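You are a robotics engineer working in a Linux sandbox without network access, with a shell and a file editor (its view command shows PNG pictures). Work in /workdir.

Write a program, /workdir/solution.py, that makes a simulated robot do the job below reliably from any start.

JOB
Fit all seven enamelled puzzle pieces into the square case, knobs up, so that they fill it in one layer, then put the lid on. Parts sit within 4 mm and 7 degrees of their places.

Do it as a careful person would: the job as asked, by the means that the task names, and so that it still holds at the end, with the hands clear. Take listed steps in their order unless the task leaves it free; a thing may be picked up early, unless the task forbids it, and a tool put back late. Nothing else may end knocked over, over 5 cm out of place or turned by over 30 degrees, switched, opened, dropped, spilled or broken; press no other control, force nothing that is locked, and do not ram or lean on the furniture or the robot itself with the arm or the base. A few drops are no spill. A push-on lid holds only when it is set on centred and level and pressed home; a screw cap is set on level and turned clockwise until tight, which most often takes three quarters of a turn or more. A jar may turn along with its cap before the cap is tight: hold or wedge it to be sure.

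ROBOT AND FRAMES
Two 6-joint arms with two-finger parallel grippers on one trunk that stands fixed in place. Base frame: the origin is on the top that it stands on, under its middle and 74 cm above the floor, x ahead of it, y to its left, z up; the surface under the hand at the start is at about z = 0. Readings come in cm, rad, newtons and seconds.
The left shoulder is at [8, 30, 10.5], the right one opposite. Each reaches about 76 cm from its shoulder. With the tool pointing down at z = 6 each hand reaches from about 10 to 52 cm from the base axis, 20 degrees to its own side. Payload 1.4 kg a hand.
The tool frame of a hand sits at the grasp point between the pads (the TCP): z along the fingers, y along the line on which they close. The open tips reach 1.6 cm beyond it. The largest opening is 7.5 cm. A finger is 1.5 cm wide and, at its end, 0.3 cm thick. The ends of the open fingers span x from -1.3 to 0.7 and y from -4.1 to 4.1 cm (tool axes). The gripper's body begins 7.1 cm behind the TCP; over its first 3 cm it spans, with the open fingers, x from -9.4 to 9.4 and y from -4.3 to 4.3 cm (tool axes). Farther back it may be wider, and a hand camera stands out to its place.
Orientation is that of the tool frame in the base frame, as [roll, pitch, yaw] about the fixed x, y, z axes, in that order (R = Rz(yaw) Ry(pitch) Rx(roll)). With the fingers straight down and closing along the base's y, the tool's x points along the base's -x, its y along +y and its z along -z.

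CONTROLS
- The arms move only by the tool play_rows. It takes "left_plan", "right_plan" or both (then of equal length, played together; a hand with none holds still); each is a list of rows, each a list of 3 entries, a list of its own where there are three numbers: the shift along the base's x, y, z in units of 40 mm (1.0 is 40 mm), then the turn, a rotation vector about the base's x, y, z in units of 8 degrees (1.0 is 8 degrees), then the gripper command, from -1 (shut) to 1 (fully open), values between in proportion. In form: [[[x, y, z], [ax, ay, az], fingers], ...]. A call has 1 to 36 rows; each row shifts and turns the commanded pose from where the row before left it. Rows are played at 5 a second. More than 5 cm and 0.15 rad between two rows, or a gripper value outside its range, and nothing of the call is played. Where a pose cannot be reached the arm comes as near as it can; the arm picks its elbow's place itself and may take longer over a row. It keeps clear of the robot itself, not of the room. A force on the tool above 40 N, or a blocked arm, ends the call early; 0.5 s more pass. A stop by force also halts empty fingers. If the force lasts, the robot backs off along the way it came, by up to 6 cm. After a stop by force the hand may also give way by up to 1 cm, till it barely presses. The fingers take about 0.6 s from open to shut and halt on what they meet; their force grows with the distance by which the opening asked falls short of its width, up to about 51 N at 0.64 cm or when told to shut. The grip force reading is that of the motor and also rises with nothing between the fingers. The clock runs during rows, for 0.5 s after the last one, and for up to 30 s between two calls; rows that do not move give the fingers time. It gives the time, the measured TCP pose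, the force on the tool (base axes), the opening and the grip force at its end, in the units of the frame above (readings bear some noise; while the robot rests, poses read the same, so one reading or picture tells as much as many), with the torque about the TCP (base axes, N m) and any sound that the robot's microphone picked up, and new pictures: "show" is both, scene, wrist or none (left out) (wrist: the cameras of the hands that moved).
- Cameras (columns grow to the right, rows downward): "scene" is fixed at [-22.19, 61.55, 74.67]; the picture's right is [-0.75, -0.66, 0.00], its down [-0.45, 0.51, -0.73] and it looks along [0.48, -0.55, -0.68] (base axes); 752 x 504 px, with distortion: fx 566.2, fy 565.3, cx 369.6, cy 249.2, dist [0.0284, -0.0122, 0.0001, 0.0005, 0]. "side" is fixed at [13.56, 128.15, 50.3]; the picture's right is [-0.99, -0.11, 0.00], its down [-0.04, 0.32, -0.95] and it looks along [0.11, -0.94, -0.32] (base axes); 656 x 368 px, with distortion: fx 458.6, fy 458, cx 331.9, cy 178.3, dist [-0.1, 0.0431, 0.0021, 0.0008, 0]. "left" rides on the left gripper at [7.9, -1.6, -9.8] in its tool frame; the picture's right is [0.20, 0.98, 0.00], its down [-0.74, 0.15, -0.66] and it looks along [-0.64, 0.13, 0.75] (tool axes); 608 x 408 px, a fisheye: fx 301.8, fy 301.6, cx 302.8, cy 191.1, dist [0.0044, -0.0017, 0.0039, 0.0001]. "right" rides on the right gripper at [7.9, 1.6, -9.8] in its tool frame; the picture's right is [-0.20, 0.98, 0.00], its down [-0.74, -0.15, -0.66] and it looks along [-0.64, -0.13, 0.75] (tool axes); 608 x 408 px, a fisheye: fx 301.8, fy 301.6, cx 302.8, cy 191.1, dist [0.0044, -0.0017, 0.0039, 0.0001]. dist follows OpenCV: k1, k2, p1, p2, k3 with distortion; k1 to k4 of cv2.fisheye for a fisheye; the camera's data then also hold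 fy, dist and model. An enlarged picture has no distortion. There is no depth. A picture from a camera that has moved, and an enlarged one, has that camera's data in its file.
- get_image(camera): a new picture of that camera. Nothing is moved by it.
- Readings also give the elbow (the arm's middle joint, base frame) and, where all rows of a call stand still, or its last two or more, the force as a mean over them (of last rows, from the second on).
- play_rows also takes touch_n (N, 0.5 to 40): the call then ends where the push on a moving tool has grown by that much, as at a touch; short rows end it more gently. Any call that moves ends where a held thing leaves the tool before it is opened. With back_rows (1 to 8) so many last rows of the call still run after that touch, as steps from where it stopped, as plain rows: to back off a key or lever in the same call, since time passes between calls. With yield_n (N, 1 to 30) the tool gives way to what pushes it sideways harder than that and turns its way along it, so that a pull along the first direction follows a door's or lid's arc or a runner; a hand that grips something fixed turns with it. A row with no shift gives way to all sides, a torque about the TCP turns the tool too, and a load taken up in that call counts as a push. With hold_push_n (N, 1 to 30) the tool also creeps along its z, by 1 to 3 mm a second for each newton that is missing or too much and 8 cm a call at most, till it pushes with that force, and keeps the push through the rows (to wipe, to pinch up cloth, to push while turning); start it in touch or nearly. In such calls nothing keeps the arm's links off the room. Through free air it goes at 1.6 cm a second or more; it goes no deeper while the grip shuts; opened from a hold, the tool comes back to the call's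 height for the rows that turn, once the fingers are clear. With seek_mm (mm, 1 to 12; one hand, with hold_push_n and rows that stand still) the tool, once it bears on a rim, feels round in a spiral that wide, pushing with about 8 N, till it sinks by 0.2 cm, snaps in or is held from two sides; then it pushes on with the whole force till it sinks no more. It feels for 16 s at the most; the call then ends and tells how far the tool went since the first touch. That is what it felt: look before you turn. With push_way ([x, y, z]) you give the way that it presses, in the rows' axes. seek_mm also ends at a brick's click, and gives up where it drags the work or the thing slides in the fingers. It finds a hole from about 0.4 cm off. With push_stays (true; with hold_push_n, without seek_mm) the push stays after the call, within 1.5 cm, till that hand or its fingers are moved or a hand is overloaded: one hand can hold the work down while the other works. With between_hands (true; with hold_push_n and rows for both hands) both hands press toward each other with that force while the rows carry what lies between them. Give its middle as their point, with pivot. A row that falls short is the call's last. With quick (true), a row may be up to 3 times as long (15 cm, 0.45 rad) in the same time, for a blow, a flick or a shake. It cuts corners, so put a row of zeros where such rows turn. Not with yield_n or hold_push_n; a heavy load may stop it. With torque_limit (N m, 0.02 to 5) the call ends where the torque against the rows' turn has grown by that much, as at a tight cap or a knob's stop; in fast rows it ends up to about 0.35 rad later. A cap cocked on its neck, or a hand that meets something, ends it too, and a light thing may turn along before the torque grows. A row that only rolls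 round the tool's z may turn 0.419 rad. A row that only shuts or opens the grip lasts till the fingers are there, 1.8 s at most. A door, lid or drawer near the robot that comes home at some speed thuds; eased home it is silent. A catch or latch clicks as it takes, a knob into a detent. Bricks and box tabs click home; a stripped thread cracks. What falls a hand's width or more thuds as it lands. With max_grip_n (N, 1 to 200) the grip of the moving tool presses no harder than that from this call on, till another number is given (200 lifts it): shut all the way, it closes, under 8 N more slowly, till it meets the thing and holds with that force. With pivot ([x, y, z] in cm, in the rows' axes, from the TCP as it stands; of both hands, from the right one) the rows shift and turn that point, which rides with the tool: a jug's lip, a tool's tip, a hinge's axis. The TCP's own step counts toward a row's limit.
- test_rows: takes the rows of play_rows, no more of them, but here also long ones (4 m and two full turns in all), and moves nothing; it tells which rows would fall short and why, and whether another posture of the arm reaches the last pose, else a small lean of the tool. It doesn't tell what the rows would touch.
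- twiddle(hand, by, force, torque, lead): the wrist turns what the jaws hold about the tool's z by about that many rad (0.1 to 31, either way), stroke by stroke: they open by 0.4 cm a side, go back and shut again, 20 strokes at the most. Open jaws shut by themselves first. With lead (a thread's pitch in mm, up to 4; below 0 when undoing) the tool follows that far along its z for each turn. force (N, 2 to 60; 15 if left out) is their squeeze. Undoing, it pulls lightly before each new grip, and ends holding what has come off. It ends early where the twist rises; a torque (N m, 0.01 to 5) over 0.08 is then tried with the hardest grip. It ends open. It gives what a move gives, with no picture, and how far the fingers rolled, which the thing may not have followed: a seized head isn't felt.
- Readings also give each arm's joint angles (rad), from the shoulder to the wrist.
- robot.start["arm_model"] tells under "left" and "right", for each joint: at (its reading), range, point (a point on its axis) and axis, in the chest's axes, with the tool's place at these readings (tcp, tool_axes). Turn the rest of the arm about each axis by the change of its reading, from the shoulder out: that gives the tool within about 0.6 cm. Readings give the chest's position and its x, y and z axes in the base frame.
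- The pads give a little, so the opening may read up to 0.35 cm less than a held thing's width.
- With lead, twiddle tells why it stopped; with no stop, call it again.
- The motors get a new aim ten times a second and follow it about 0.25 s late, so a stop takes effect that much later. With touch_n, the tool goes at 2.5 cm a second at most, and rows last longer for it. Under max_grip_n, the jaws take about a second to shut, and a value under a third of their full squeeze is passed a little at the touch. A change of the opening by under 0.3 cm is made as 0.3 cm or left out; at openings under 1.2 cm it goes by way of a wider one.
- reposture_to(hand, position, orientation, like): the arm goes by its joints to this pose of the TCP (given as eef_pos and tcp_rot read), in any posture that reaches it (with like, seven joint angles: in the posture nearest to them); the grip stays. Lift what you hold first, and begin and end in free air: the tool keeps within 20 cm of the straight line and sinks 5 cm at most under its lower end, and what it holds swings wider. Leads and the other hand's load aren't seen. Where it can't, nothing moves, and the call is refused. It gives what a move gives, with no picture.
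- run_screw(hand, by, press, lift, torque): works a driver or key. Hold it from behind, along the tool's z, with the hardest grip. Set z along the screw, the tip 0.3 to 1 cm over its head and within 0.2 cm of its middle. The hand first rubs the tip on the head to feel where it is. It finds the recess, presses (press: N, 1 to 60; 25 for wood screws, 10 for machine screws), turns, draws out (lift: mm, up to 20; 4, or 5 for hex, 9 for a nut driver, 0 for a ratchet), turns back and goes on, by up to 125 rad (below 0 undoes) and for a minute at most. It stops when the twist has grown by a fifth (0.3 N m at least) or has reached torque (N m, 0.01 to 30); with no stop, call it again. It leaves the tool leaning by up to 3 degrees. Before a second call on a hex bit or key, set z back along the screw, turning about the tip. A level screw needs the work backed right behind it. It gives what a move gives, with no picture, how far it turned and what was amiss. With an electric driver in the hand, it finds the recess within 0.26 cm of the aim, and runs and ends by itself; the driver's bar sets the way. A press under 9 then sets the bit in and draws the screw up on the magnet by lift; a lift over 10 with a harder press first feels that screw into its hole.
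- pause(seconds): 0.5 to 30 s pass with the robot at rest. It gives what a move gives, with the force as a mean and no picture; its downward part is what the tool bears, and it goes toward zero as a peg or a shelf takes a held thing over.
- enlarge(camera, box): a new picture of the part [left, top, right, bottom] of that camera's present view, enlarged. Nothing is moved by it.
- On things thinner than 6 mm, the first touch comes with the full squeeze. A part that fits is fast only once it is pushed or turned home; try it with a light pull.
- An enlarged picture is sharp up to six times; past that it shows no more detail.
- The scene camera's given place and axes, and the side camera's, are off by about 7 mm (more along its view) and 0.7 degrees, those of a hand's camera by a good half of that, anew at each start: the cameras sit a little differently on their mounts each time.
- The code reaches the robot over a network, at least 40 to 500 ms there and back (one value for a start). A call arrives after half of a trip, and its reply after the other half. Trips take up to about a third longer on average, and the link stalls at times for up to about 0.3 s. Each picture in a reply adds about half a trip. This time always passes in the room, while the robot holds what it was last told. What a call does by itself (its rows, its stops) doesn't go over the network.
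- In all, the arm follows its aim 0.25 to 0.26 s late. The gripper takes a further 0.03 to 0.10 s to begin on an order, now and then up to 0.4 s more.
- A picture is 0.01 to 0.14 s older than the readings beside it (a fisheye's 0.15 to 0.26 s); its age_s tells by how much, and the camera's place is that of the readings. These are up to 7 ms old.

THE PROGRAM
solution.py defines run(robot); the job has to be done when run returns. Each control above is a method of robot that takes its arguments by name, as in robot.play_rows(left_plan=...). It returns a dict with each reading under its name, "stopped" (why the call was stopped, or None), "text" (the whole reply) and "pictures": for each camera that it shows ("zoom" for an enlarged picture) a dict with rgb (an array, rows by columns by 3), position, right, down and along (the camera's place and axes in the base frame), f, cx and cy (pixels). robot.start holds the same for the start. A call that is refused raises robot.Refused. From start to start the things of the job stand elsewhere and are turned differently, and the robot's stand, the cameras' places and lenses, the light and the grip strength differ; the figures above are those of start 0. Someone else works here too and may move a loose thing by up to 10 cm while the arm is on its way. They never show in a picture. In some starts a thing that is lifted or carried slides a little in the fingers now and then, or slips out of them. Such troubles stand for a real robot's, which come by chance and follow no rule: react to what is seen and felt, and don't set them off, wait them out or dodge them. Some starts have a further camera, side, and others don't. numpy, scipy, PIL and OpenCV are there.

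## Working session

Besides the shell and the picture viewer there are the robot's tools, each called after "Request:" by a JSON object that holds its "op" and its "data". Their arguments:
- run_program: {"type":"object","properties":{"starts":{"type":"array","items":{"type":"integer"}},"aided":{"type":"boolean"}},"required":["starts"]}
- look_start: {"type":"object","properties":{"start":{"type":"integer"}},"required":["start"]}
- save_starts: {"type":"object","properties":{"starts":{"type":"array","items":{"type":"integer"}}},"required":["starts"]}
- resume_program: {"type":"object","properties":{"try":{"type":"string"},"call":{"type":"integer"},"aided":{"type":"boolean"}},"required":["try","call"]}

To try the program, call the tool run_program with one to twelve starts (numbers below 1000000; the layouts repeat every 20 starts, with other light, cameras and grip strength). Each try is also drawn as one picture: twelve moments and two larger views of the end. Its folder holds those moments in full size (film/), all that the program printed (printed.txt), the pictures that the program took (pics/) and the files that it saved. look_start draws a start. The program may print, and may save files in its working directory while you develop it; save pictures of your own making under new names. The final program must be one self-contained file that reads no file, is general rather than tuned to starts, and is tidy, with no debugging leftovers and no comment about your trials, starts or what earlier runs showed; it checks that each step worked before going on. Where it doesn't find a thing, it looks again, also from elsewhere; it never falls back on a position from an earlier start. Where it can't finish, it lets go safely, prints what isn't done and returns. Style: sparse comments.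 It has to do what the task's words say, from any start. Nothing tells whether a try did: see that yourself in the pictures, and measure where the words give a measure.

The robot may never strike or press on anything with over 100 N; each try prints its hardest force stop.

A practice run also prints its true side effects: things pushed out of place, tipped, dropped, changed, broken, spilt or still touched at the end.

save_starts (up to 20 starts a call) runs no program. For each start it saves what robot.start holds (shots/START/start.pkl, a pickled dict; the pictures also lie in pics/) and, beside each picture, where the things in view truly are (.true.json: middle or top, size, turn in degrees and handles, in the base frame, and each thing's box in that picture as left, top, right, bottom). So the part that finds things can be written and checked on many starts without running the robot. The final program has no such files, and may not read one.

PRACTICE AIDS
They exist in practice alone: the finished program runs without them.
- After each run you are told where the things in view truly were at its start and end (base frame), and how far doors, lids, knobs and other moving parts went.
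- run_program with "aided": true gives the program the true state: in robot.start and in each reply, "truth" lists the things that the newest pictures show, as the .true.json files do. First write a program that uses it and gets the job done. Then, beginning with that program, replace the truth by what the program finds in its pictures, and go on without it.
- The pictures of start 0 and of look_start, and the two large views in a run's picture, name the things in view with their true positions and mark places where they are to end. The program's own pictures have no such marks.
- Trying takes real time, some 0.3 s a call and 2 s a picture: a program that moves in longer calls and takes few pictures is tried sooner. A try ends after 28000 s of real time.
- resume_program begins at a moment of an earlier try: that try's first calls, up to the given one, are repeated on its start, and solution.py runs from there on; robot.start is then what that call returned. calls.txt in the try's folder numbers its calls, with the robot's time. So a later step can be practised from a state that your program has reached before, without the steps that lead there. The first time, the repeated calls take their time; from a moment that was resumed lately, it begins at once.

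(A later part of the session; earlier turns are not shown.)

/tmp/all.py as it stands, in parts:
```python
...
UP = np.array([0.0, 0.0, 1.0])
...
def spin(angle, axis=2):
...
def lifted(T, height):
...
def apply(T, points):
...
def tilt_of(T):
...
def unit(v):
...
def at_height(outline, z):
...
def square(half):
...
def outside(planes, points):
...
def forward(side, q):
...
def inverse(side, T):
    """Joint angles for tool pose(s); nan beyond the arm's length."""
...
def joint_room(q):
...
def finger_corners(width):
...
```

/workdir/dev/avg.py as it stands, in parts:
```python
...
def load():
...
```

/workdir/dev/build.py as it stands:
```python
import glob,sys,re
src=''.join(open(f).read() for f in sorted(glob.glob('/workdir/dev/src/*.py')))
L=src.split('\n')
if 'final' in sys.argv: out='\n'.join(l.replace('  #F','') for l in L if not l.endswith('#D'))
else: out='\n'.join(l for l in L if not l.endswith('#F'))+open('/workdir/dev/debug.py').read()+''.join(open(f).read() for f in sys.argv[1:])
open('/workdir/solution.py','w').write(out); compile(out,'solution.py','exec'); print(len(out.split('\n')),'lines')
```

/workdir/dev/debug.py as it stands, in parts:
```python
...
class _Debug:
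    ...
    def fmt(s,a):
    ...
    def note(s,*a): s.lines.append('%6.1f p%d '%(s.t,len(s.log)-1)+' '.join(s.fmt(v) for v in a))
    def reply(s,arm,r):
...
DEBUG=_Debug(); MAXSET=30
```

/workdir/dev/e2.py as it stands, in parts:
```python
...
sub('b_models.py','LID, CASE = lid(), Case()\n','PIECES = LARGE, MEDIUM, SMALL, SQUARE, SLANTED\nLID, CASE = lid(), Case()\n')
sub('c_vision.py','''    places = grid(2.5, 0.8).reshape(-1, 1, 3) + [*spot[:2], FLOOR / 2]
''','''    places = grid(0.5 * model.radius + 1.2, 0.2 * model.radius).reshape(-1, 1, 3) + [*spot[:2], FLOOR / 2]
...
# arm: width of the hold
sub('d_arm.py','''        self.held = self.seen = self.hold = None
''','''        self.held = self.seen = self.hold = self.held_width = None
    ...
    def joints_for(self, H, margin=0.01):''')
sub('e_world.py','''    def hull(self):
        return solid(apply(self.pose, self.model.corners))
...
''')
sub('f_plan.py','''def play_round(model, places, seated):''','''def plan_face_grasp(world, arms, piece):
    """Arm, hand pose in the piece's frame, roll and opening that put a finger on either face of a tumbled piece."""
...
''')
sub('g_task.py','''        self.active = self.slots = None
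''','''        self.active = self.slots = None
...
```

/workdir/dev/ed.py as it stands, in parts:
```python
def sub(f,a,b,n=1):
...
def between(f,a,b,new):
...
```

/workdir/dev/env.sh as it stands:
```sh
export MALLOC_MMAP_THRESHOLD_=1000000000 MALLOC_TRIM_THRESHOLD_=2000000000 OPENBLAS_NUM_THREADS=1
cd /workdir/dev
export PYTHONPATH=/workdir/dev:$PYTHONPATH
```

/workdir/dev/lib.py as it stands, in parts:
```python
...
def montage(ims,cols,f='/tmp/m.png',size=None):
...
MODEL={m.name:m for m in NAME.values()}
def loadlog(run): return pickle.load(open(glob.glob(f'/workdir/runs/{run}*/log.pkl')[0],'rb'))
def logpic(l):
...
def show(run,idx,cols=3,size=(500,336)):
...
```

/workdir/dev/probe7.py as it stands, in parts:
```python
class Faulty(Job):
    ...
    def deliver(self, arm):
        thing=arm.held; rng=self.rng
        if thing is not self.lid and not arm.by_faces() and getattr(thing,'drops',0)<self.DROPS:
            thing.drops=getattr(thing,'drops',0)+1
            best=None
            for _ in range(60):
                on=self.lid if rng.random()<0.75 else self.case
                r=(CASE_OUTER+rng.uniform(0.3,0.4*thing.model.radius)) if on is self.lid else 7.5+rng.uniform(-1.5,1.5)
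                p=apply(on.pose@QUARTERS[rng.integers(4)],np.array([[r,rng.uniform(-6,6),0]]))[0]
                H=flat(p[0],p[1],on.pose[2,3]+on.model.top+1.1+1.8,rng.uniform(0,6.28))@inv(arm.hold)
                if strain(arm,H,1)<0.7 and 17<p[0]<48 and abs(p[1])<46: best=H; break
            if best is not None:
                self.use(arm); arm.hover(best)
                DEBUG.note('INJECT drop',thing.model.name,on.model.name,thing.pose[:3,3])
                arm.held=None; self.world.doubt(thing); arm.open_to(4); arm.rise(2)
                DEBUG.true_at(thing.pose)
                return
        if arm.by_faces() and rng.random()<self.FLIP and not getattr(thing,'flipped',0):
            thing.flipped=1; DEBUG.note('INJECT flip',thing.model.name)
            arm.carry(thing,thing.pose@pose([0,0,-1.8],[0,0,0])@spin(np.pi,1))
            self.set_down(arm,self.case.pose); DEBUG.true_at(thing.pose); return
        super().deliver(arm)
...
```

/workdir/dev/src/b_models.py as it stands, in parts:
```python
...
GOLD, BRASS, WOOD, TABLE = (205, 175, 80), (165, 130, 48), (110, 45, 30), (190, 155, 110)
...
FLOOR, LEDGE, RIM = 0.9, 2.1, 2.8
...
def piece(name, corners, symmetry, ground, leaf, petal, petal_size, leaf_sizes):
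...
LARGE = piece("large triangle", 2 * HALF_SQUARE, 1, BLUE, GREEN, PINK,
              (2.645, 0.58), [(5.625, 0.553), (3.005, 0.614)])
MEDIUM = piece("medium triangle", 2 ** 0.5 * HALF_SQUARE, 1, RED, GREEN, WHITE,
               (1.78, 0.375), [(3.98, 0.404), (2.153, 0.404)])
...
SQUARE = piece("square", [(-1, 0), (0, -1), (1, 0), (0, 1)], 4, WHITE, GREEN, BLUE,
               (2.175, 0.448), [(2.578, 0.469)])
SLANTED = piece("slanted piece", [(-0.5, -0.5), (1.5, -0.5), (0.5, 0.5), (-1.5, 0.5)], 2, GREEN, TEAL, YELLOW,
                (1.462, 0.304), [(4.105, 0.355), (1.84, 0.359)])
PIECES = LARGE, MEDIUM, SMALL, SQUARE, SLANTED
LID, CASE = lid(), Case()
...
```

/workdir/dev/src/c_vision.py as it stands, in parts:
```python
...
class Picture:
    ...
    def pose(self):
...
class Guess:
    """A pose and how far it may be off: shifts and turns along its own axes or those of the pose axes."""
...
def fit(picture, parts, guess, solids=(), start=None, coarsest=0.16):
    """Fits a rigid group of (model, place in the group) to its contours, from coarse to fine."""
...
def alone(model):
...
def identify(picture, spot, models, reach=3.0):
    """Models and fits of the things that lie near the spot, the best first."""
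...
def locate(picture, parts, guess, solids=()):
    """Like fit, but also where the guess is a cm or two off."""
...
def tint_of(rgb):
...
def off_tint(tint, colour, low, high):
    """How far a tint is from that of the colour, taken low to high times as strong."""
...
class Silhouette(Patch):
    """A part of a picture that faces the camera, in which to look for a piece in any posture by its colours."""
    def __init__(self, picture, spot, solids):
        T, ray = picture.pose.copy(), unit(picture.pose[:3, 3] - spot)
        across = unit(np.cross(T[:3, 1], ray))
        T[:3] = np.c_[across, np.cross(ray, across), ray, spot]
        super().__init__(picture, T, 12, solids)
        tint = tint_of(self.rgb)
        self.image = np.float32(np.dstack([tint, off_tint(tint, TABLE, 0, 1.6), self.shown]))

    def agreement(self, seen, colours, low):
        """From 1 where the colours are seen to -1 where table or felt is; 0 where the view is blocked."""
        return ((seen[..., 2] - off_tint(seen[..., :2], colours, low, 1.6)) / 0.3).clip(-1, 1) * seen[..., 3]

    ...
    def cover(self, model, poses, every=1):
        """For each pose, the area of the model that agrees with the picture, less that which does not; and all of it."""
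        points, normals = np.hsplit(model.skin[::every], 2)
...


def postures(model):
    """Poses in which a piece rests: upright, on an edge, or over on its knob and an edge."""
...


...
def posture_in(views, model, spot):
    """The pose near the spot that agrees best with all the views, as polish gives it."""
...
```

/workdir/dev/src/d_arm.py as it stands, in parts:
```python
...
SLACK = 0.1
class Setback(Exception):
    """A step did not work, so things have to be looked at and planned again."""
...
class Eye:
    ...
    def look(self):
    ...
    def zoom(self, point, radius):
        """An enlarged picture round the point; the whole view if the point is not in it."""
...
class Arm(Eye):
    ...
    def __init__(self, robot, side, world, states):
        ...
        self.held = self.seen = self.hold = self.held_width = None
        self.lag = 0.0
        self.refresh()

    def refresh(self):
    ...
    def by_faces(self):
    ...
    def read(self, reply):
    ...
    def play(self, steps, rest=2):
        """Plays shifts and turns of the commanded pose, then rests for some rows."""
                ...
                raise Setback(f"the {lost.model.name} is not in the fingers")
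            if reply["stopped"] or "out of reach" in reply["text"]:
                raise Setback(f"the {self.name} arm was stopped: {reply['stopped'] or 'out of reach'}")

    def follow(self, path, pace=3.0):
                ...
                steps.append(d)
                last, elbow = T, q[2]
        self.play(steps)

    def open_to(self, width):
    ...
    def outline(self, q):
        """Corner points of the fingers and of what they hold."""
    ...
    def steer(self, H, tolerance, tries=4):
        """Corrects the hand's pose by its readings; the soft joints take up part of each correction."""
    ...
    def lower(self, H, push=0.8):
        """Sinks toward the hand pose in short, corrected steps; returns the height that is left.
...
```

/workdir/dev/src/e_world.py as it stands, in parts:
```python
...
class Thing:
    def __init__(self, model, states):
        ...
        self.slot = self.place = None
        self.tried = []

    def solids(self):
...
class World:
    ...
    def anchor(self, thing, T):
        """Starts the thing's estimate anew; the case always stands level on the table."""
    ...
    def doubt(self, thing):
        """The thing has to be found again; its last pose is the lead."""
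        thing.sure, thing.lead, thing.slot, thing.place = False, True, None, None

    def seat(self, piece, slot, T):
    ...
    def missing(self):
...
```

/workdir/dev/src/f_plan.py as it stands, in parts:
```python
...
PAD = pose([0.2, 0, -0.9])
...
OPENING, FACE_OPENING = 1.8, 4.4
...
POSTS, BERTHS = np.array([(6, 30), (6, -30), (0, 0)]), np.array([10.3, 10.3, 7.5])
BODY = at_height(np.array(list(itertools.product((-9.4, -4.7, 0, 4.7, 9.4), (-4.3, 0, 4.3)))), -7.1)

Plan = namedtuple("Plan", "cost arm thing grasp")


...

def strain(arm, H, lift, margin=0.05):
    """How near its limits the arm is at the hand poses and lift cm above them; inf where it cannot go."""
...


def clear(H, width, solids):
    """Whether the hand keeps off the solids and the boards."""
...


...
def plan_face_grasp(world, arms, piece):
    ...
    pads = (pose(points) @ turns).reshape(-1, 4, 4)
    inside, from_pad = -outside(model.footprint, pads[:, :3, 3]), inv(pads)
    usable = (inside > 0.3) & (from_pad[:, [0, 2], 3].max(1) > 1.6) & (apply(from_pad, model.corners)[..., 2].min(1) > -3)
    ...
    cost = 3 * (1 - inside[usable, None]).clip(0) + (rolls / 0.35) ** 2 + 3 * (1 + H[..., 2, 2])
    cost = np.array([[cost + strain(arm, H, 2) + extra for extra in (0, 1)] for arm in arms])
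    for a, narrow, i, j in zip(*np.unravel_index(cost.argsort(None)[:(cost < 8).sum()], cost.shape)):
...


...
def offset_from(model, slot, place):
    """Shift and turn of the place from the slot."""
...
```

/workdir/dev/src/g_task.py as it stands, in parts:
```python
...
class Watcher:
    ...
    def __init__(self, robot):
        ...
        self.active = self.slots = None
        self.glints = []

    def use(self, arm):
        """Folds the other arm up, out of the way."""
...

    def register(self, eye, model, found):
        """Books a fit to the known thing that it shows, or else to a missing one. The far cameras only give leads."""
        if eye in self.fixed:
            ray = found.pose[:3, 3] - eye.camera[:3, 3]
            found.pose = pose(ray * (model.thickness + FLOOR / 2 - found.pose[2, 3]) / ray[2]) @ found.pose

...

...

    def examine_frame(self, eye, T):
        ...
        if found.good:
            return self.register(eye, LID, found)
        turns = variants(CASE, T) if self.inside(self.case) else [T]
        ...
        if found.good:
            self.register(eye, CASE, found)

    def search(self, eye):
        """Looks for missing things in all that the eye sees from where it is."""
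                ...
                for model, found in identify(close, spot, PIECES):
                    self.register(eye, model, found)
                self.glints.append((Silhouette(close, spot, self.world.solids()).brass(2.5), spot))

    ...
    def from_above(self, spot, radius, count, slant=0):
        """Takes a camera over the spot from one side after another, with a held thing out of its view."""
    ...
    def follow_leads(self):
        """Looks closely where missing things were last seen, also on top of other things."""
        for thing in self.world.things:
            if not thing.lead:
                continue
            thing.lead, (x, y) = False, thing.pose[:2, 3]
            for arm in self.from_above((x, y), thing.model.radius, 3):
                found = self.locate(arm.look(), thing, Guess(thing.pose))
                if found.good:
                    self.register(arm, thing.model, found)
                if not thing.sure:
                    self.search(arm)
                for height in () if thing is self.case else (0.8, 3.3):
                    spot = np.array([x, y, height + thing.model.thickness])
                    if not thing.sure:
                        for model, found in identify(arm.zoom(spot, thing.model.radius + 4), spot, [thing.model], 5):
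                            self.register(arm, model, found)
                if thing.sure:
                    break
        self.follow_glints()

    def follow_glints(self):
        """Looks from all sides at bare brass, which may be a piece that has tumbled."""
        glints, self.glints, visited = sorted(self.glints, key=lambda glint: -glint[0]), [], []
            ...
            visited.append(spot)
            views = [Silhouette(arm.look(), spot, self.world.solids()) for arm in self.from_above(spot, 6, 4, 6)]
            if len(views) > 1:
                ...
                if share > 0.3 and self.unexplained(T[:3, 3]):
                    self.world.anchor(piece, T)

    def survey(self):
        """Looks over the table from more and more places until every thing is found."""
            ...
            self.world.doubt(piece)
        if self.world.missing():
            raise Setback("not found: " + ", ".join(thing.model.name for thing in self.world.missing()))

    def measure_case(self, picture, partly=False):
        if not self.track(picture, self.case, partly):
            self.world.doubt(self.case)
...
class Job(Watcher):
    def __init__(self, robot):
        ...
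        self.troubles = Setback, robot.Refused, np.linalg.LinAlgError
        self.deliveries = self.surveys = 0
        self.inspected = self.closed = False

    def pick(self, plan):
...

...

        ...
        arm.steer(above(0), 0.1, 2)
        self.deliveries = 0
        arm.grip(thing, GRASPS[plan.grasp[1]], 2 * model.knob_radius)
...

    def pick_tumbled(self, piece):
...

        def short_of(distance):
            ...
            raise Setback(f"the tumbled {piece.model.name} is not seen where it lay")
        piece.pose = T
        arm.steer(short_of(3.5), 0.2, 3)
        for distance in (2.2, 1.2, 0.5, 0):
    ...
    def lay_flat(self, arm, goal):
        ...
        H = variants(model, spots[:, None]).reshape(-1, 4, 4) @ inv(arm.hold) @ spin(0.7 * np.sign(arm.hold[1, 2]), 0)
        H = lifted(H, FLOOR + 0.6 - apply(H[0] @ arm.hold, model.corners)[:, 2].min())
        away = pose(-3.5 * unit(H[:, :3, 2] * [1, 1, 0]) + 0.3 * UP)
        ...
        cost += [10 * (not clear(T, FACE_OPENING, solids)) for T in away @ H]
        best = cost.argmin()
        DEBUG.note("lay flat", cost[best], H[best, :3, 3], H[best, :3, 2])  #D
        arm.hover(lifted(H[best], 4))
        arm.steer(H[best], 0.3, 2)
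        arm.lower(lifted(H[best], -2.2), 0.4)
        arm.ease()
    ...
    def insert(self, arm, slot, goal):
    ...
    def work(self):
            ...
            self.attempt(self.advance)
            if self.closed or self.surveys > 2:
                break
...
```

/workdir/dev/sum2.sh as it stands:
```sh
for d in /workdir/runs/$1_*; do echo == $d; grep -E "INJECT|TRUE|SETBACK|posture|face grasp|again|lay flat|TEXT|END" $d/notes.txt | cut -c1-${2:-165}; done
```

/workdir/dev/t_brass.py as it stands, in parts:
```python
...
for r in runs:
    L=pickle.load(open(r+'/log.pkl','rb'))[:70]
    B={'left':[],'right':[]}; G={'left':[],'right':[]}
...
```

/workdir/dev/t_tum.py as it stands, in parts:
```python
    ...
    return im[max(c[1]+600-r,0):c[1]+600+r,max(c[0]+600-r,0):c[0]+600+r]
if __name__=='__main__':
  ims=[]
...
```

```bash
cd /workdir/dev; bash sum2.sh 038 150
```

```text
== /workdir/runs/038_start6
  64.9 p18 INJECT drop large triangle case [28.08 4.62 7.34]
  68.4 p18 TRUE large triangle [29.5, 5.1, 4.5] tilt 16 [0.8, 8.1]
 136.0 p30 INJECT drop large triangle case [29.87 10.80 7.39]
 139.1 p30 TRUE large triangle [30.3, 11.8, 4.5] tilt 0 [2.8, 6.2]
 218.5 p42 INJECT drop medium triangle case [39.95 12.52 7.72]
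 221.6 p42 TRUE medium triangle [38.2, 15.3, 3.5] tilt 33 [-0.1, 7.0]
 296.9 p56 INJECT drop slanted piece case [35.50 -4.38 7.77]
 300.2 p56 TRUE slanted block [39.9, -8.9, 1.4] tilt 126 [-1.0, 3.9]
 358.8 p76 posture slanted piece 4 80.95 0.81 [39.49 -9.04 0.96] [0.02 -0.78 -0.63] low -0.56 box [39.49 -8.96 1.02]
 358.8 p76 TRUE slanted block [39.9, -8.9, 1.4] tilt 126 [-1.0, 3.9]
 358.8 p76 face grasp right 3.24 0.63 0.50 4.40 [0.19 0.17 -0.97] [36.96 -9.27 3.29]
 370.7 p77 again 0.74 [-0.24 0.25 0.00 0.00 0.00 0.03]
 381.1 p77 INJECT flip slanted piece
 381.1 p77 lay flat 0.26 [17.68 -2.99 5.21] [-0.20 0.74 -0.64]
 403.7 p77 TRUE slanted block [20.1, -0.2, 1.7] tilt 90 [0.0, 3.5]
 434.3 p91 SETBACK the slanted piece is not seen where it lay
 482.8 p110 posture slanted piece 4 55.33 0.56 [19.75 -0.49 1.55] [0.40 -0.91 -0.04] low -0.38 box [19.71 -0.40 1.56]
 482.8 p110 TRUE slanted block [20.1, -0.2, 1.7] tilt 90 [0.0, 3.5]
 482.8 p110 face grasp left 0.00 1.19 0.00 4.40 [-0.05 0.02 -1.00] [17.62 -0.51 3.11]
 500.3 p111 again 0.81 [-0.07 -0.16 0.00 -0.00 -0.00 -0.00]
 510.7 p111 lay flat 0.25 [17.55 -5.01 4.25] [0.76 -0.00 -0.64]
 606.1 p123 INJECT drop small triangle lid [41.87 -37.02 9.42]
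 609.2 p123 TRUE small triangle [46.2, -48.6, 1.7] tilt 0 [0.0, 3.4]
 692.4 p137 INJECT drop square case [37.56 -1.46 7.61]
 695.9 p137 TRUE square block [38.6, -2.1, 4.5] tilt 2 [2.6, 6.4]
 783.5 p150 INJECT drop small triangle lid [35.01 -22.53 8.66]
 786.6 p150 TRUE small triangle [25.3, -24.2, 2.6] tilt 0 [0.9, 4.3]
 905.6 p175 END real 547 s errors [1.50 0.74 0.06 1.72 -2.12 1.03 -0.00 0.00 0.00 -0.00 0.00 0.00 -0.08 -0.26 -0.04 0.05 0.25 0.32 0.51 0.53 -0.54 0.7
== /workdir/runs/038_start7
  69.9 p17 INJECT drop large triangle case [26.77 28.49 7.56]
  72.8 p17 TRUE large triangle [26.5, 27.5, 4.5] tilt 16 [0.8, 8.1]
 142.2 p31 INJECT drop large triangle case [25.22 27.98 7.78]
 145.2 p31 TRUE large triangle [24.9, 28.6, 4.5] tilt 0 [2.8, 6.2]
 202.1 p43 INJECT drop medium triangle case [35.82 25.80 7.33]
 205.1 p43 TRUE medium triangle [35.8, 25.6, 4.5] tilt 0 [2.8, 6.2]
 268.3 p55 INJECT drop slanted piece lid [27.05 -8.52 8.82]
 271.3 p55 TRUE slanted block [19.4, -12.1, 2.6] tilt 90 [0.9, 4.4]
 279.5 p59 SETBACK the slanted piece is not seen where it lay
 286.3 p61 SETBACK the slanted piece is not seen where it lay
 293.1 p63 SETBACK the slanted piece is not seen where it lay
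 307.7 p65 SETBACK the slanted piece is not seen where it lay
 360.4 p85 posture slanted piece 4 57.60 0.52 [19.85 -11.88 2.59] [0.01 1.00 -0.03] low 0.84 box [19.85 -11.98 2.59]
 360.4 p85 TRUE slanted block [19.4, -12.1, 2.6] tilt 90 [0.9, 4.4]
 360.4 p85 face grasp left 0.00 1.19 0.00 4.40 [-0.00 -0.03 -1.00] [17.83 -12.76 2.96]
 369.9 p86 again 0.55 [-0.36 -0.32 0.00 -0.00 -0.00 0.01]
 379.8 p86 INJECT flip slanted piece
 379.8 p86 lay flat 10.03 [21.65 0.99 3.53] [0.76 0.00 -0.64]
 397.9 p86 TRUE slanted block [21.6, 3.3, 1.6] tilt 136 [-2.0, 5.2]
 441.7 p105 posture slanted piece 4 77.54 0.79 [21.68 3.25 1.29] [-0.69 -0.31 -0.65] low -0.38 box [21.75 3.28 1.36]
 441.7 p105 TRUE slanted block [21.6, 3.3, 1.6] tilt 136 [-2.0, 5.2]
 441.7 p105 face grasp right 2.28 0.53 -0.25 4.40 [0.32 0.35 -0.88] [21.67 1.51 3.84]
 450.3 p106 again 0.71 [-0.39 0.54 0.00 -0.00 -0.00 -0.00]
 460.2 p106 lay flat 0.13 [20.92 0.31 5.46] [0.00 0.76 -0.64]
 549.5 p118 INJECT drop small triangle lid [34.31 -2.14 9.16]
 552.5 p118 TRUE small triangle [37.4, 9.8, 1.7] tilt 0 [0.0, 3.4]
 578.6 p124 INJECT drop small triangle case [20.40 18.08 7.76]
 581.6 p124 TRUE large triangle [24.1, 20.6, 2.6] tilt 0 [0.9, 4.3]
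 628.5 p143 posture small triangle 4 25.79 0.44 [12.76 23.31 1.80] [0.18 0.76 -0.62] low 0.42 box [12.85 23.05 1.66]
 628.5 p143 TRUE small triangle [13.5, 21.9, 1.7] tilt 90 [-1.0, 4.3]
 628.5 p143 face grasp left 5.39 0.31 -0.50 4.40 [-0.61 0.13 -0.78] [14.34 23.54 4.66]
 643.8 p144 again 0.58 [0.81 -0.61 0.00 -0.00 -0.00 0.07]
 655.1 p144 SETBACK the small triangle is not in the fingers
 658.8 p144 TEXT stopped in row 16 (left hand): the arm was blocked (arm near the robot's body); the commanded pose is now the measured one []
 658.8 p144 SETBACK the left arm was stopped: stopped in row 16 (left hand): the arm was blocked (arm near the robot's body); the commanded pose is no
 678.5 p155 TEXT None ['right hand out of reach, approached as far as the arm can: row 26 (row 26: the arm would meet the other arm; short by 0.5 cm a
 678.5 p155 SETBACK the right arm was stopped: out of reach
 699.5 p165 TEXT None ['right hand out of reach, approached as far as the arm can: row 26 (row 26: the arm would meet the other arm; short by 2.0 cm a
 699.5 p165 SETBACK the right arm was stopped: out of reach
 705.8 p165 END real 467 s errors [-0.28 0.20 -0.42 -0.25 1.62 -0.63 0.00 0.00 0.00 0.00 0.00 -0.00 0.06 0.02 -1.03 -0.07 -0.12 -0.16 0.30 1.17 -1.03 
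== /workdir/runs/038_start8
  81.4 p18 INJECT drop large triangle case [43.85 17.95 7.55]
  85.1 p18 TRUE large triangle [43.6, 18.5, 4.5] tilt 0 [2.8, 6.2]
 167.6 p30 INJECT drop large triangle case [43.95 22.53 7.41]
 171.3 p30 TRUE large triangle [47.4, 22.2, 2.6] tilt 30 [-2.5, 7.8]
 213.3 p41 TEXT stopped in row 4 (left hand): the held thing left the tool; the commanded pose is now the measured one []
 213.3 p41 SETBACK the large triangle is not in the fingers
 306.8 p55 INJECT drop medium triangle case [30.66 15.76 7.82]
 310.4 p55 TRUE medium triangle [31.8, 17.2, 3.4] tilt 25 [0.8, 6.0]
 394.2 p69 INJECT drop slanted piece case [31.01 26.08 7.48]
 397.9 p69 TRUE slanted block [30.5, 30.2, 1.7] tilt 90 [0.0, 3.5]
 456.7 p88 posture slanted piece 4 61.52 0.53 [30.01 30.36 1.33] [-0.11 0.99 -0.03] low -0.43 box [30.02 30.26 1.33]
 456.7 p88 TRUE slanted block [30.5, 30.2, 1.7] tilt 90 [0.0, 3.5]
 456.7 p88 face grasp left 1.10 0.63 0.00 4.40 [0.01 -0.03 -1.00] [31.55 29.68 3.37]
 466.5 p89 again 0.83 [0.03 0.28 0.00 0.00 -0.00 0.03]
 480.8 p89 lay flat 0.17 [19.99 10.54 4.60] [0.76 -0.00 -0.64]
 504.8 p89 TEXT None ["left hand out of reach, approached as far as the arm can: row 5 (row 5: the arm would meet the robot's body; short by 0.6 cm an
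 504.8 p89 SETBACK the left arm was stopped: out of reach
 538.4 p95 TEXT stopped in row 12 (left hand): the held thing left the tool; the commanded pose is now the measured one []
 538.4 p95 SETBACK the slanted piece is not in the fingers
 563.7 p100 TEXT stopped in row 5 (left hand): the held thing left the tool; the commanded pose is now the measured one []
 563.7 p100 SETBACK the slanted piece is not in the fingers
 586.5 p107 SETBACK the slanted piece is not seen where it lay
 678.2 p121 INJECT drop small triangle case [28.04 21.41 9.03]
 681.9 p121 TRUE small triangle [30.3, 21.8, 3.6] tilt 34 [0.0, 7.1]
 697.2 p129 SETBACK no arm can take the small triangle
 803.2 p147 INJECT drop square case [32.02 11.09 7.09]
 806.9 p147 TRUE medium triangle [32.4, 12.6, 2.6] tilt 0 [0.9, 4.3]
 916.0 p164 SETBACK the small triangle is not seen where it lay
 945.0 p170 INJECT drop small triangle case [41.76 25.78 7.70]
 948.7 p170 TRUE large triangle [40.0, 19.8, 2.6] tilt 0 [0.9, 4.3]
1147.5 p199 END real 650 s errors [2.00 0.02 0.70 0.33 -0.50 -1.67 0.00 0.00 -0.00 -0.00 -0.00 -0.00 0.06 -0.36 -0.50 -0.19 0.60 0.40 2.08 0.01 -0.86 
```

```bash
. /workdir/dev/env.sh; grep -E "^ *(2[7-9]|3[0-5])[0-9]\.[0-9] " /workdir/runs/038_start7/notes.txt | grep -v -E "steer|expects" | cut -c1-130 | head -40; grep -E "^ *(5[89]|6[0-9])[0-9]\.[0-9] " /workdir/runs/038_start7/notes.txt | grep -v -E "steer|expects" | cut -c1-130 | head -40;  python -c "
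from lib import *
show('038_start7',[58,59,60,61,140,141,142,143,144,145,146,147],4,(400,290))
"
```

```text
 271.3 p55 TRUE slanted block [19.4, -12.1, 2.6] tilt 90 [0.9, 4.4]
 275.1 p57 track lid True 0.93 507
 275.1 p57 track small triangle False 0.04 4
 275.1 p58 found left slanted piece 0.64 [19.52 -12.34 2.81] [False]
 275.1 p58 glint 0.29 [17.00 -12.50 2.20] False
 275.1 p58 plan slanted piece left 0.24 0 [310.00 0.00] [19.52 -12.34 2.81]
 279.5 p59 track slanted piece False 0.06 3
 279.5 p59 SETBACK the slanted piece is not seen where it lay
 282.6 p60 found left slanted piece 0.73 [19.36 -12.87 2.40] [False]
 282.6 p60 plan slanted piece left 0.87 0 [330.00 -7.00] [19.36 -12.87 2.40]
 286.3 p61 track slanted piece False 0.08 5
 286.3 p61 SETBACK the slanted piece is not seen where it lay
 290.1 p62 found left slanted piece 0.78 [19.24 -13.05 2.32] [False]
 290.1 p62 plan slanted piece left 1.72 0 [320.00 -14.00] [19.24 -13.05 2.32]
 293.1 p63 track slanted piece False 0.11 6
 293.1 p63 SETBACK the slanted piece is not seen where it lay
 296.4 p64 found left slanted piece 0.79 [19.19 -13.09 2.20] [False]
 296.4 p64 plan slanted piece right 2.18 0 [130.00 0.00] [19.19 -13.09 2.20]
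 307.7 p65 track slanted piece False 0.00 0
 307.7 p65 SETBACK the slanted piece is not seen where it lay
 310.6 p67 track small triangle True 0.79 76
 310.6 p69 found right small triangle 0.79 [0.45 -12.34 1.91] [True, True]
 319.3 p73 track lid True 0.96 463
 319.3 p73 track small triangle True 0.65 63
 319.3 p73 track small triangle False 0.45 46
 330.7 p78 track case True 0.95 265
 330.7 p78 track small triangle True 0.91 86
 330.7 p81 glint 11.80 [22.50 -11.00 2.20] True
 581.6 p124 TRUE large triangle [24.1, 20.6, 2.6] tilt 0 [0.9, 4.3]
 594.9 p131 track case True 0.91 354
 605.7 p136 track case True 0.97 413
 605.7 p139 glint 11.68 [13.50 22.00 2.20] True
 628.5 p143 posture small triangle 4 25.79 0.44 [12.76 23.31 1.80] [0.18 0.76 -0.62] low 0.42 box [12.85 23.05 1.66]
 628.5 p143 TRUE small triangle [13.5, 21.9, 1.7] tilt 90 [-1.0, 4.3]
 628.5 p143 glint 7.82 [11.50 22.00 2.20] False
 628.5 p143 glint 3.29 [14.00 23.50 2.20] False
 628.5 p143 face grasp left 5.39 0.31 -0.50 4.40 [-0.61 0.13 -0.78] [14.34 23.54 4.66]
 643.8 p144 again 0.58 [0.81 -0.61 0.00 -0.00 -0.00 0.07]
 653.7 p144 gripped 0.00
 655.1 p144 SETBACK the small triangle is not in the fingers
 658.8 p144 TEXT stopped in row 16 (left hand): the arm was blocked (arm near the robot's body); the commanded pose is now the mea
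 658.8 p144 SETBACK the left arm was stopped: stopped in row 16 (left hand): the arm was blocked (arm near the robot's body); the 
 663.1 p146 found scene small triangle 0.61 [11.57 27.19 2.25] [False, True]
 663.1 p149 found scene small triangle 0.72 [38.20 8.58 2.25] [False, True]
 678.5 p155 TEXT None ['right hand out of reach, approached as far as the arm can: row 26 (row 26: the arm would meet the other ar
 678.5 p155 SETBACK the right arm was stopped: out of reach
 684.8 p157 found scene small triangle 0.61 [11.57 27.19 2.25] [False, True]
 684.8 p160 found scene small triangle 0.73 [38.20 8.58 2.25] [False, True]
 699.5 p165 TEXT None ['right hand out of reach, approached as far as the arm can: row 26 (row 26: the arm would meet the other ar
 699.5 p165 SETBACK the right arm was stopped: out of reach
```

View /tmp/m.png

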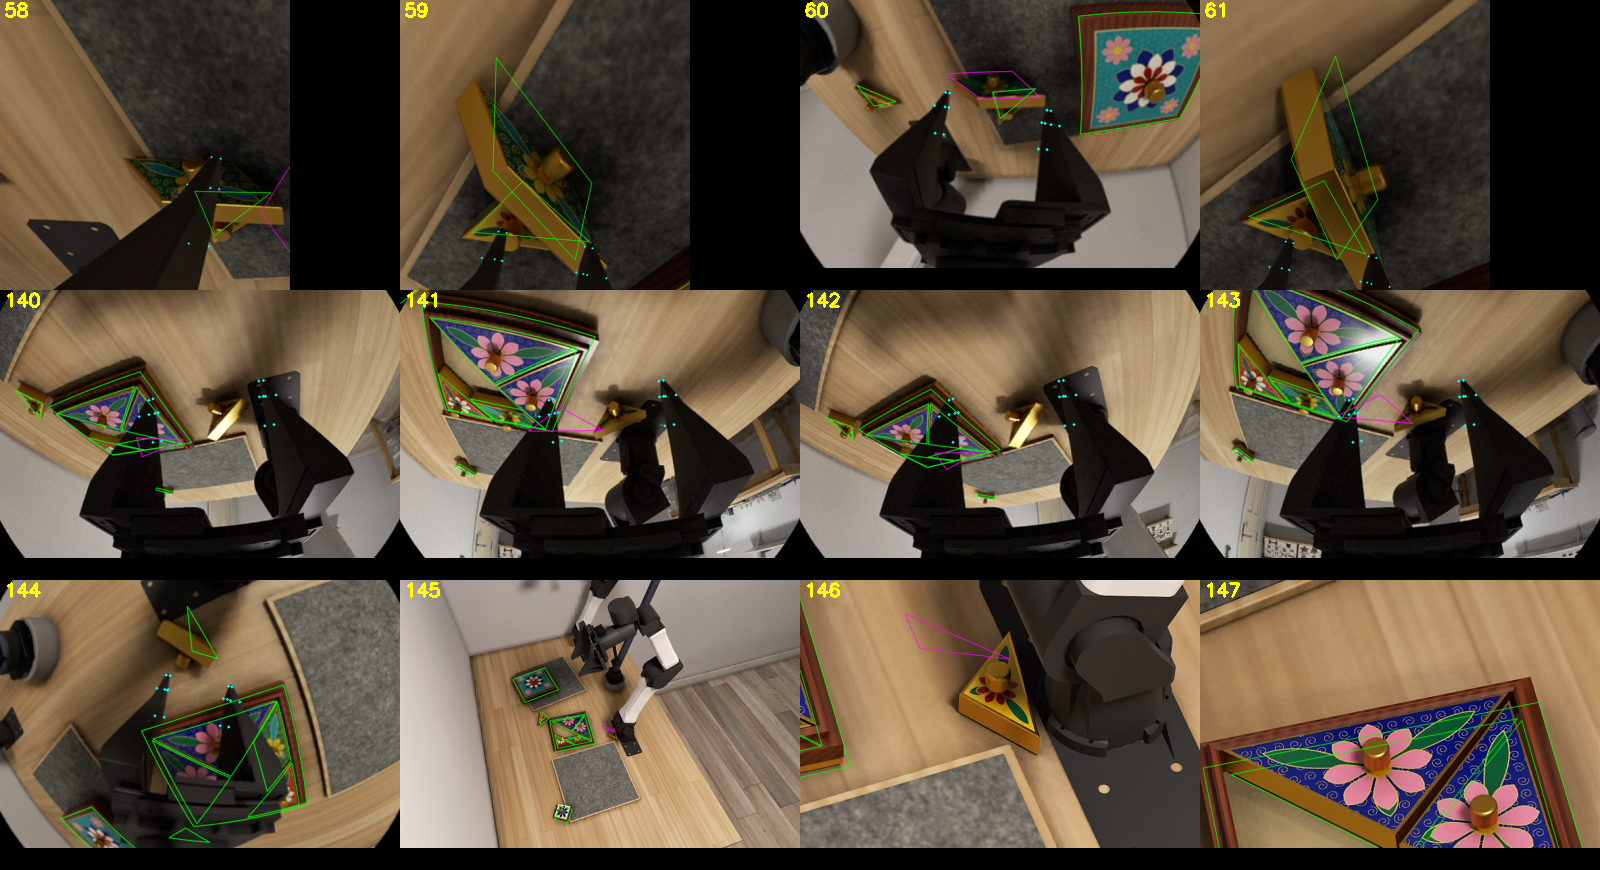

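```bash
. /workdir/dev/env.sh; cat > t_tum2.py <<'E'
from t_tum import *
import re
def cases(pats):
    out=[]
    for pat in pats:
      for r in sorted(glob.glob(f'/workdir/runs/{pat}_*')):
        N=open(r+'/notes.txt').read().split('\n'); L=None
        for k,l in enumerate(N):
            if ' posture ' in l and ' TRUE ' in N[k+1]:
                L=L or pickle.load(open(r+'/log.pkl','rb'))
                i=int(l.split()[1][1:]); m=[m for m in PIECES if m.name in l][0]
                g=[x for x in N[:k] if ' glint ' in x][-1]; spot=np.array(re.search(r'\[(.*?)\]',g)[1].split(),float)
                c=np.array(eval(re.search(r'\[.*?\]',N[k+1])[0])); tilt=int(re.search(r'tilt (\d+)',N[k+1])[1])
                n=int(re.search(r' (\d) \d',l[12:])[1])
                ls=L[i-n+1:i+1]
                out.append((r[-10:],m,spot,c,tilt,ls,L[i+1]))
    return out
def view(l,spot):
    p=logpic(l); return Silhouette(p,spot,[pl@inv(T) for n,T,s,_ in l['things'] if s and norm(T[:2,3]-spot[:2])>0 and tilt_of(T)<0.8 for pl in MODEL[n].solids])
if __name__=='__main__':
    ims=[]
    for r,m,spot,c,tilt,ls,nxt in cases(sys.argv[1:]):
        views=[view(l,spot) for l in ls]
        a,q,T=posture_in(views,m,spot)
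        box=apply(T,np.r_[(m.outline.min(0)+m.outline.max(0))/2,-0.1][None])[0]
        print(r,m.name,'%.0f %.2f'%(a,q),box-c,'tilt %.0f'%np.degrees(tilt_of(T)),tilt)
        for v in views[:2]:
            g=v.agreement(v.image,BRASS,1.1)[30:-30,30:-30]
            ims+=[v.rgb[30:-30,30:-30].astype(np.uint8),np.uint8(127+127*g)[...,None].repeat(3,2)]
    montage(ims[:32],8,size=(190,190))
E
python t_tum2.py 038
```

```text
038_start6 slanted piece 81 0.81 [-0.41 -0.06 -0.38] tilt 129 126
038_start6 slanted piece 55 0.56 [-0.39 -0.2  -0.14] tilt 92 90
038_start7 slanted piece 58 0.52 [ 0.45  0.12 -0.01] tilt 92 90
038_start7 slanted piece 78 0.79 [ 0.15 -0.02 -0.24] tilt 131 136
038_start7 small triangle 26 0.44 [-0.65  1.15 -0.04] tilt 128 90
038_start8 slanted piece 62 0.53 [-0.48  0.06 -0.37] tilt 92 90
```

View /tmp/m.png

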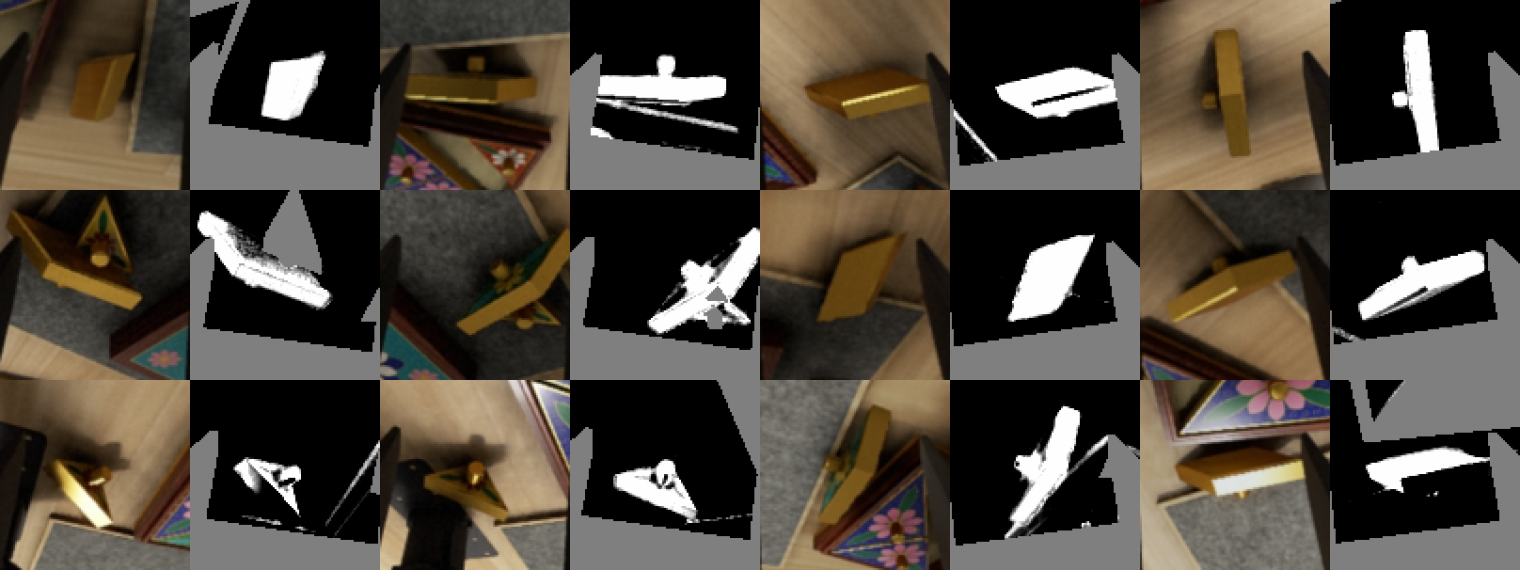

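```bash
. /workdir/dev/env.sh; cat > e3.py <<'E'
from ed import *
sub('c_vision.py','''        tint = tint_of(self.rgb)
        self.image = np.float32(np.dstack([tint, off_tint(tint, TABLE, 0, 1.6), self.shown]))
''','''        tint, glare = tint_of(self.rgb), self.rgb[..., :2].min(-1) > 215
        self.image = np.float32(np.dstack([tint, off_tint(tint, TABLE, 0, 1.6), self.shown & ~glare]))
''')
sub('c_vision.py','''0 where the view is blocked."""''','''0 where the view is blocked or dazzled."""''')
sub('c_vision.py','''        """For each pose, the area of the model that agrees with the picture, less that which does not; and all of it."""''',
'''        """For each pose, the model's area that agrees with the picture, less that which does not; and its whole area."""''')
sub('c_vision.py','''def postures(model):''','''def unmirrored(picture, model, found, solids):
    """A flat pattern looks much the same in two poses; the brass of the sides and the knob tells them apart."""
    spot, T = found.pose[:3, 3], found.pose.copy()
    ray = unit(spot - picture.pose[:3, 3])
    T[:3, :3] = (np.eye(3) - 2 * np.outer(ray, ray)) @ T[:3, :3] * [1, 1, -1]
    other = fit(picture, alone(model), Guess(T, (1.5, 1.5, 1.5, 0.3, 0.3, 0.2)))
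    area = Silhouette(picture, spot, solids).cover(model, np.array([found.pose, other.pose]))[0]
    DEBUG.note("mirror", model.name, found.quality, other.quality, area, tilt_of(found.pose), tilt_of(other.pose))  #D
    return other if other.good and other.quality > found.quality - 0.05 and area[1] > area[0] + 3 else found


def postures(model):''')
sub('g_task.py','''    def register(self, eye, model, found):
        """Books a fit to the known thing that it shows, or else to a missing one. The far cameras only give leads."""
        if eye in self.fixed:
''','''    def register(self, picture, model, found):
        """Books a fit to the known thing that it shows, or else to a missing one. The far cameras only give leads."""
        eye = picture.eye
        if eye in self.arms and model in PIECES:
            found = unmirrored(picture, model, found, self.world.solids())
        if eye in self.fixed:
''')
sub('g_task.py','self.register(eye, LID, found)','self.register(close, LID, found)')
sub('g_task.py','self.register(eye, CASE, found)','self.register(close, CASE, found)')
sub('g_task.py','''                    self.register(eye, model, found)''','''                    self.register(close, model, found)''')
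between('g_task.py','''        for thing in self.world.things:
            if not thing.lead:''','''        self.follow_glints()

    def follow_glints''','''        for thing in self.world.things:
            if not thing.lead:
                continue
            model, (x, y) = thing.model, thing.pose[:2, 3]
            for arm in self.from_above((x, y), model.radius, 3):
                picture = arm.look()
                found = self.locate(picture, thing, Guess(thing.pose))
                if found.good:
                    self.register(picture, model, found)
                if not thing.sure:
                    self.search(arm)
                for height in () if thing is self.case else (0.8, 3.3):
                    spot = np.array([x, y, height + model.thickness])
                    if not thing.sure:
                        picture = arm.zoom(spot, model.radius + 4)
                        for _, found in identify(picture, spot, [model], 5):
                            self.register(picture, model, found)
                if thing.sure:
                    break
            thing.lead = False
''')
sub('g_task.py','self.from_above(spot, 6, 4, 6)','self.from_above(spot, 6, 4, 4)')
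sub('g_task.py','''                    self.world.anchor(piece, T)
''','''                    self.world.anchor(piece, T)
                    piece.views = views
''')
sub('e_world.py','''        self.tried = []
''','''        self.tried, self.views = [], []
''')
sub('e_world.py','''        thing.sure, thing.lead, thing.slot, thing.place = False, True, None, None
''','''        thing.sure, thing.lead, thing.slot, thing.place, thing.views = False, True, None, None, []
''')
sub('g_task.py','''        piece.pose = T
        arm.steer(short_of(3.5), 0.2, 3)''','''        if 0 < len(piece.views) < 6:
            piece.views.append(view)
            better = posture_in(piece.views, piece.model, piece.pose[:3, 3])[2]
            DEBUG.note("again turn", offset_from(piece.model, piece.pose, better))  #D
            if norm(offset_from(piece.model, piece.pose, better)[3:]) > 0.25:
                return self.world.anchor(piece, better)
        piece.pose = T
        arm.steer(short_of(3.5), 0.2, 3)''')
# failed searches are counted when they have run to their end
sub('g_task.py','''        if self.world.missing():
            self.surveys += 1
            self.survey()
        self.surveys = 0
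''','''        if self.world.missing():
            self.survey()
        self.vain_surveys = 0
''')
sub('g_task.py','''        if self.world.missing():
            raise Setback("not found''','''        if self.world.missing():
            self.vain_surveys += 1
            raise Setback("not found''')
sub('g_task.py','self.deliveries = self.surveys = 0','self.deliveries = 0')
sub('g_task.py','''        self.glints = []

''','''        self.glints, self.vain_surveys = [], 0

''')
sub('g_task.py','self.surveys > 2','self.vain_surveys > 2')
# shunned poses
sub('d_arm.py','''        self.lag = 0.0
        self.refresh()
''','''        self.lag, self.aim, self.shunned = 0.0, forward(side, self.q), []
        self.refresh()
''')
sub('d_arm.py','''            if reply["stopped"] or "out of reach" in reply["text"]:
''','''            if reply["stopped"] or "out of reach" in reply["text"]:
                self.shunned.append(self.aim)
''')
sub('d_arm.py','''                last, elbow = T, q[2]
        self.play(steps)''','''                last, elbow = T, q[2]
        self.aim = last
        self.play(steps)''')
between('f_plan.py','def strain(','def clear(','''def crowding(H, points):
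    return ((BERTHS - norm(apply(H, points)[..., None, :2] - POSTS, axis=-1)).clip(0).max((-1, -2)) / 1.5) ** 2


def strain(arm, H, lift, margin=0.05):
    """How near the hand poses, and lift cm above them, are to the arm's limits or to where it was stopped before."""
    room = np.minimum(*(joint_room(inverse(arm.name, lifted(H, up)) - arm.offsets) for up in (0, lift)))
    cost = ((0.3 - room).clip(0) / 0.25) ** 2 + crowding(H, np.r_[BODY[[0, 2, 3, 5, 6, 8]], [(7.9, 0, -9.8)]])
    for T in arm.shunned:
        cost = cost + 2 * np.exp(-(((H - T)[..., :2, :] * [2, 2, 2, 0.2]) ** 2).sum((-1, -2)))
    return np.where(room > margin, cost, np.inf)


''')
sub('f_plan.py','''
Plan = namedtuple''','''WRIST = at_height(square(4) - [4.4, 0], -21)

Plan = namedtuple''')
between('f_plan.py','''    inside, from_pad =''','''    cost = np.array([[cost + strain''','''    inside, knob = -outside(model.footprint, pads[:, :3, 3]), inv(pads)[:, :3, 3]
    ahead = apply(inv(pads), model.corners)[..., 2]
    usable = (inside > 0.3) & (knob[:, [0, 2]].max(1) > 1.6) & (ahead.min(1) > -3)
    H = piece.pose @ pads[usable, None] @ spin(rolls, 0) @ PAD
    cost = (3 * (1 - inside).clip(0) + (2.7 - ahead.max(1)).clip(0))[usable, None]
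    cost = cost + (rolls / 0.35) ** 2 + 3 * (1 + H[..., 2, 2]) + crowding(H, WRIST)
''')
between('g_task.py','''        H = lifted(H, FLOOR + 0.6''','''        best = cost.argmin()
        DEBUG.note("lay flat"''','''        points = np.concatenate([*finger_corners(FACE_OPENING), apply(arm.hold, model.corners)])
        H = lifted(H, FLOOR + 0.5 - apply(H[0], points)[:, 2].min())
        away, solids = pose(-3.5 * unit(H[:, :3, 2] * [1, 1, 0]) + 0.3 * UP), self.world.solids(piece)
        cost = strain(arm, H, 5, SLACK) + strain(arm, away @ H, 5) + crowding(away @ H, WRIST)
        cost += onward.repeat(model.symmetry) + [10 * (not clear(T, FACE_OPENING, solids)) for T in away @ H]
''')
sub('g_task.py','arm.lower(lifted(H[best], -2.2), 0.4)','arm.lower(lifted(H[best], -2.8), 0.4)')
E
python e3.py; python t_tum2.py 038; python - <<'E'
import sys; sys.path.insert(0,'/workdir/dev')
from lib import *
DEBUG.note=lambda *a: print(' '.join(DEBUG.fmt(v) for v in a))
L=loadlog('038_start7')
for i in (58,60,62,64):
    p=logpic(L[i]); sol=[pl@inv(T) for n,T,s,_ in L[i]['things'] if s for pl in MODEL[n].solids]
    T=[T for n,T,s,_ in L[i+1]['things'] if n=='slanted piece'][0]
    f=fit(p,alone(SLANTED),Guess(T)); g=unmirrored(p,SLANTED,f,sol); print(g is f,g.pose[:3,3],g.pose[:3,2])
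E
```

```text
038_start6 slanted piece 81 0.81 [-0.41 -0.06 -0.38] tilt 129 126
038_start6 slanted piece 56 0.56 [-0.41 -0.19 -0.16] tilt 92 90
038_start7 slanted piece 58 0.52 [ 0.45  0.12 -0.01] tilt 92 90
038_start7 slanted piece 78 0.79 [ 0.15 -0.02 -0.24] tilt 131 136
038_start7 small triangle 32 0.48 [-0.27  0.99  0.31] tilt 114 90
038_start8 slanted piece 68 0.59 [-0.35  0.13 -0.29] tilt 93 90
mirror slanted piece 0.66 0.94 [-11.49 3.07] 0.27 1.59
False [ 19.56 -12.31   2.84] [ 0.04  1.   -0.01]
mirror slanted piece 0.81 0.86 [-5.68 15.68] 0.18 1.60
False [ 19.43 -12.52   2.69] [ 0.03  1.   -0.03]
mirror slanted piece 0.82 0.87 [-5.27 16.18] 0.23 1.61
False [ 19.35 -12.55   2.71] [ 0.02  1.   -0.04]
mirror slanted piece 0.81 0.87 [-6.15 15.71] 0.28 1.61
False [ 19.4  -12.42   2.79] [-0.    1.   -0.04]
```

```bash
. /workdir/dev/env.sh; python - <<'E'
s=open('/workdir/dev/probe7.py').read()
s=s.replace("getattr(thing,'drops',0)<self.DROPS:","getattr(thing,'drops',0)<(1 if thing.model in (LARGE,SLANTED) else 2) and not getattr(thing,'fell',0):")
s=s.replace("on.model.top+1.1+1.8,","on.model.top+1.1+1.8+(3 if thing.model in (LARGE,MEDIUM,SQUARE) else 0),")
s=s.replace("rng.random()<0.75","rng.random()<0.8").replace("strain(arm,H,1)<0.7","strain(arm,H,1)<0.9")
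s=s.replace("        if arm.by_faces() and rng","        if arm.by_faces(): thing.fell=1\n        if arm.by_faces() and rng")
s=s.replace("if rng.random()<0.8 else self.case","if rng.random()<0.8 else self.case")
open('/workdir/dev/probe7.py','w').write(s)
E
python build.py probe7.py; cat > sum2.sh <<'E'
for d in /workdir/runs/$1_*; do echo == $d; grep -E "INJECT flip|TRUE.*tilt ([4-9][0-9]|1[0-9][0-9])|SETBACK|posture|face grasp|again|lay flat" $d/notes.txt | sed -e 's/ triangle//; s/ piece//; s/ block//; s/stopped in row.*hand)://' | cut -c1-${2:-125}; done
E
```

```text
1868 lines
```

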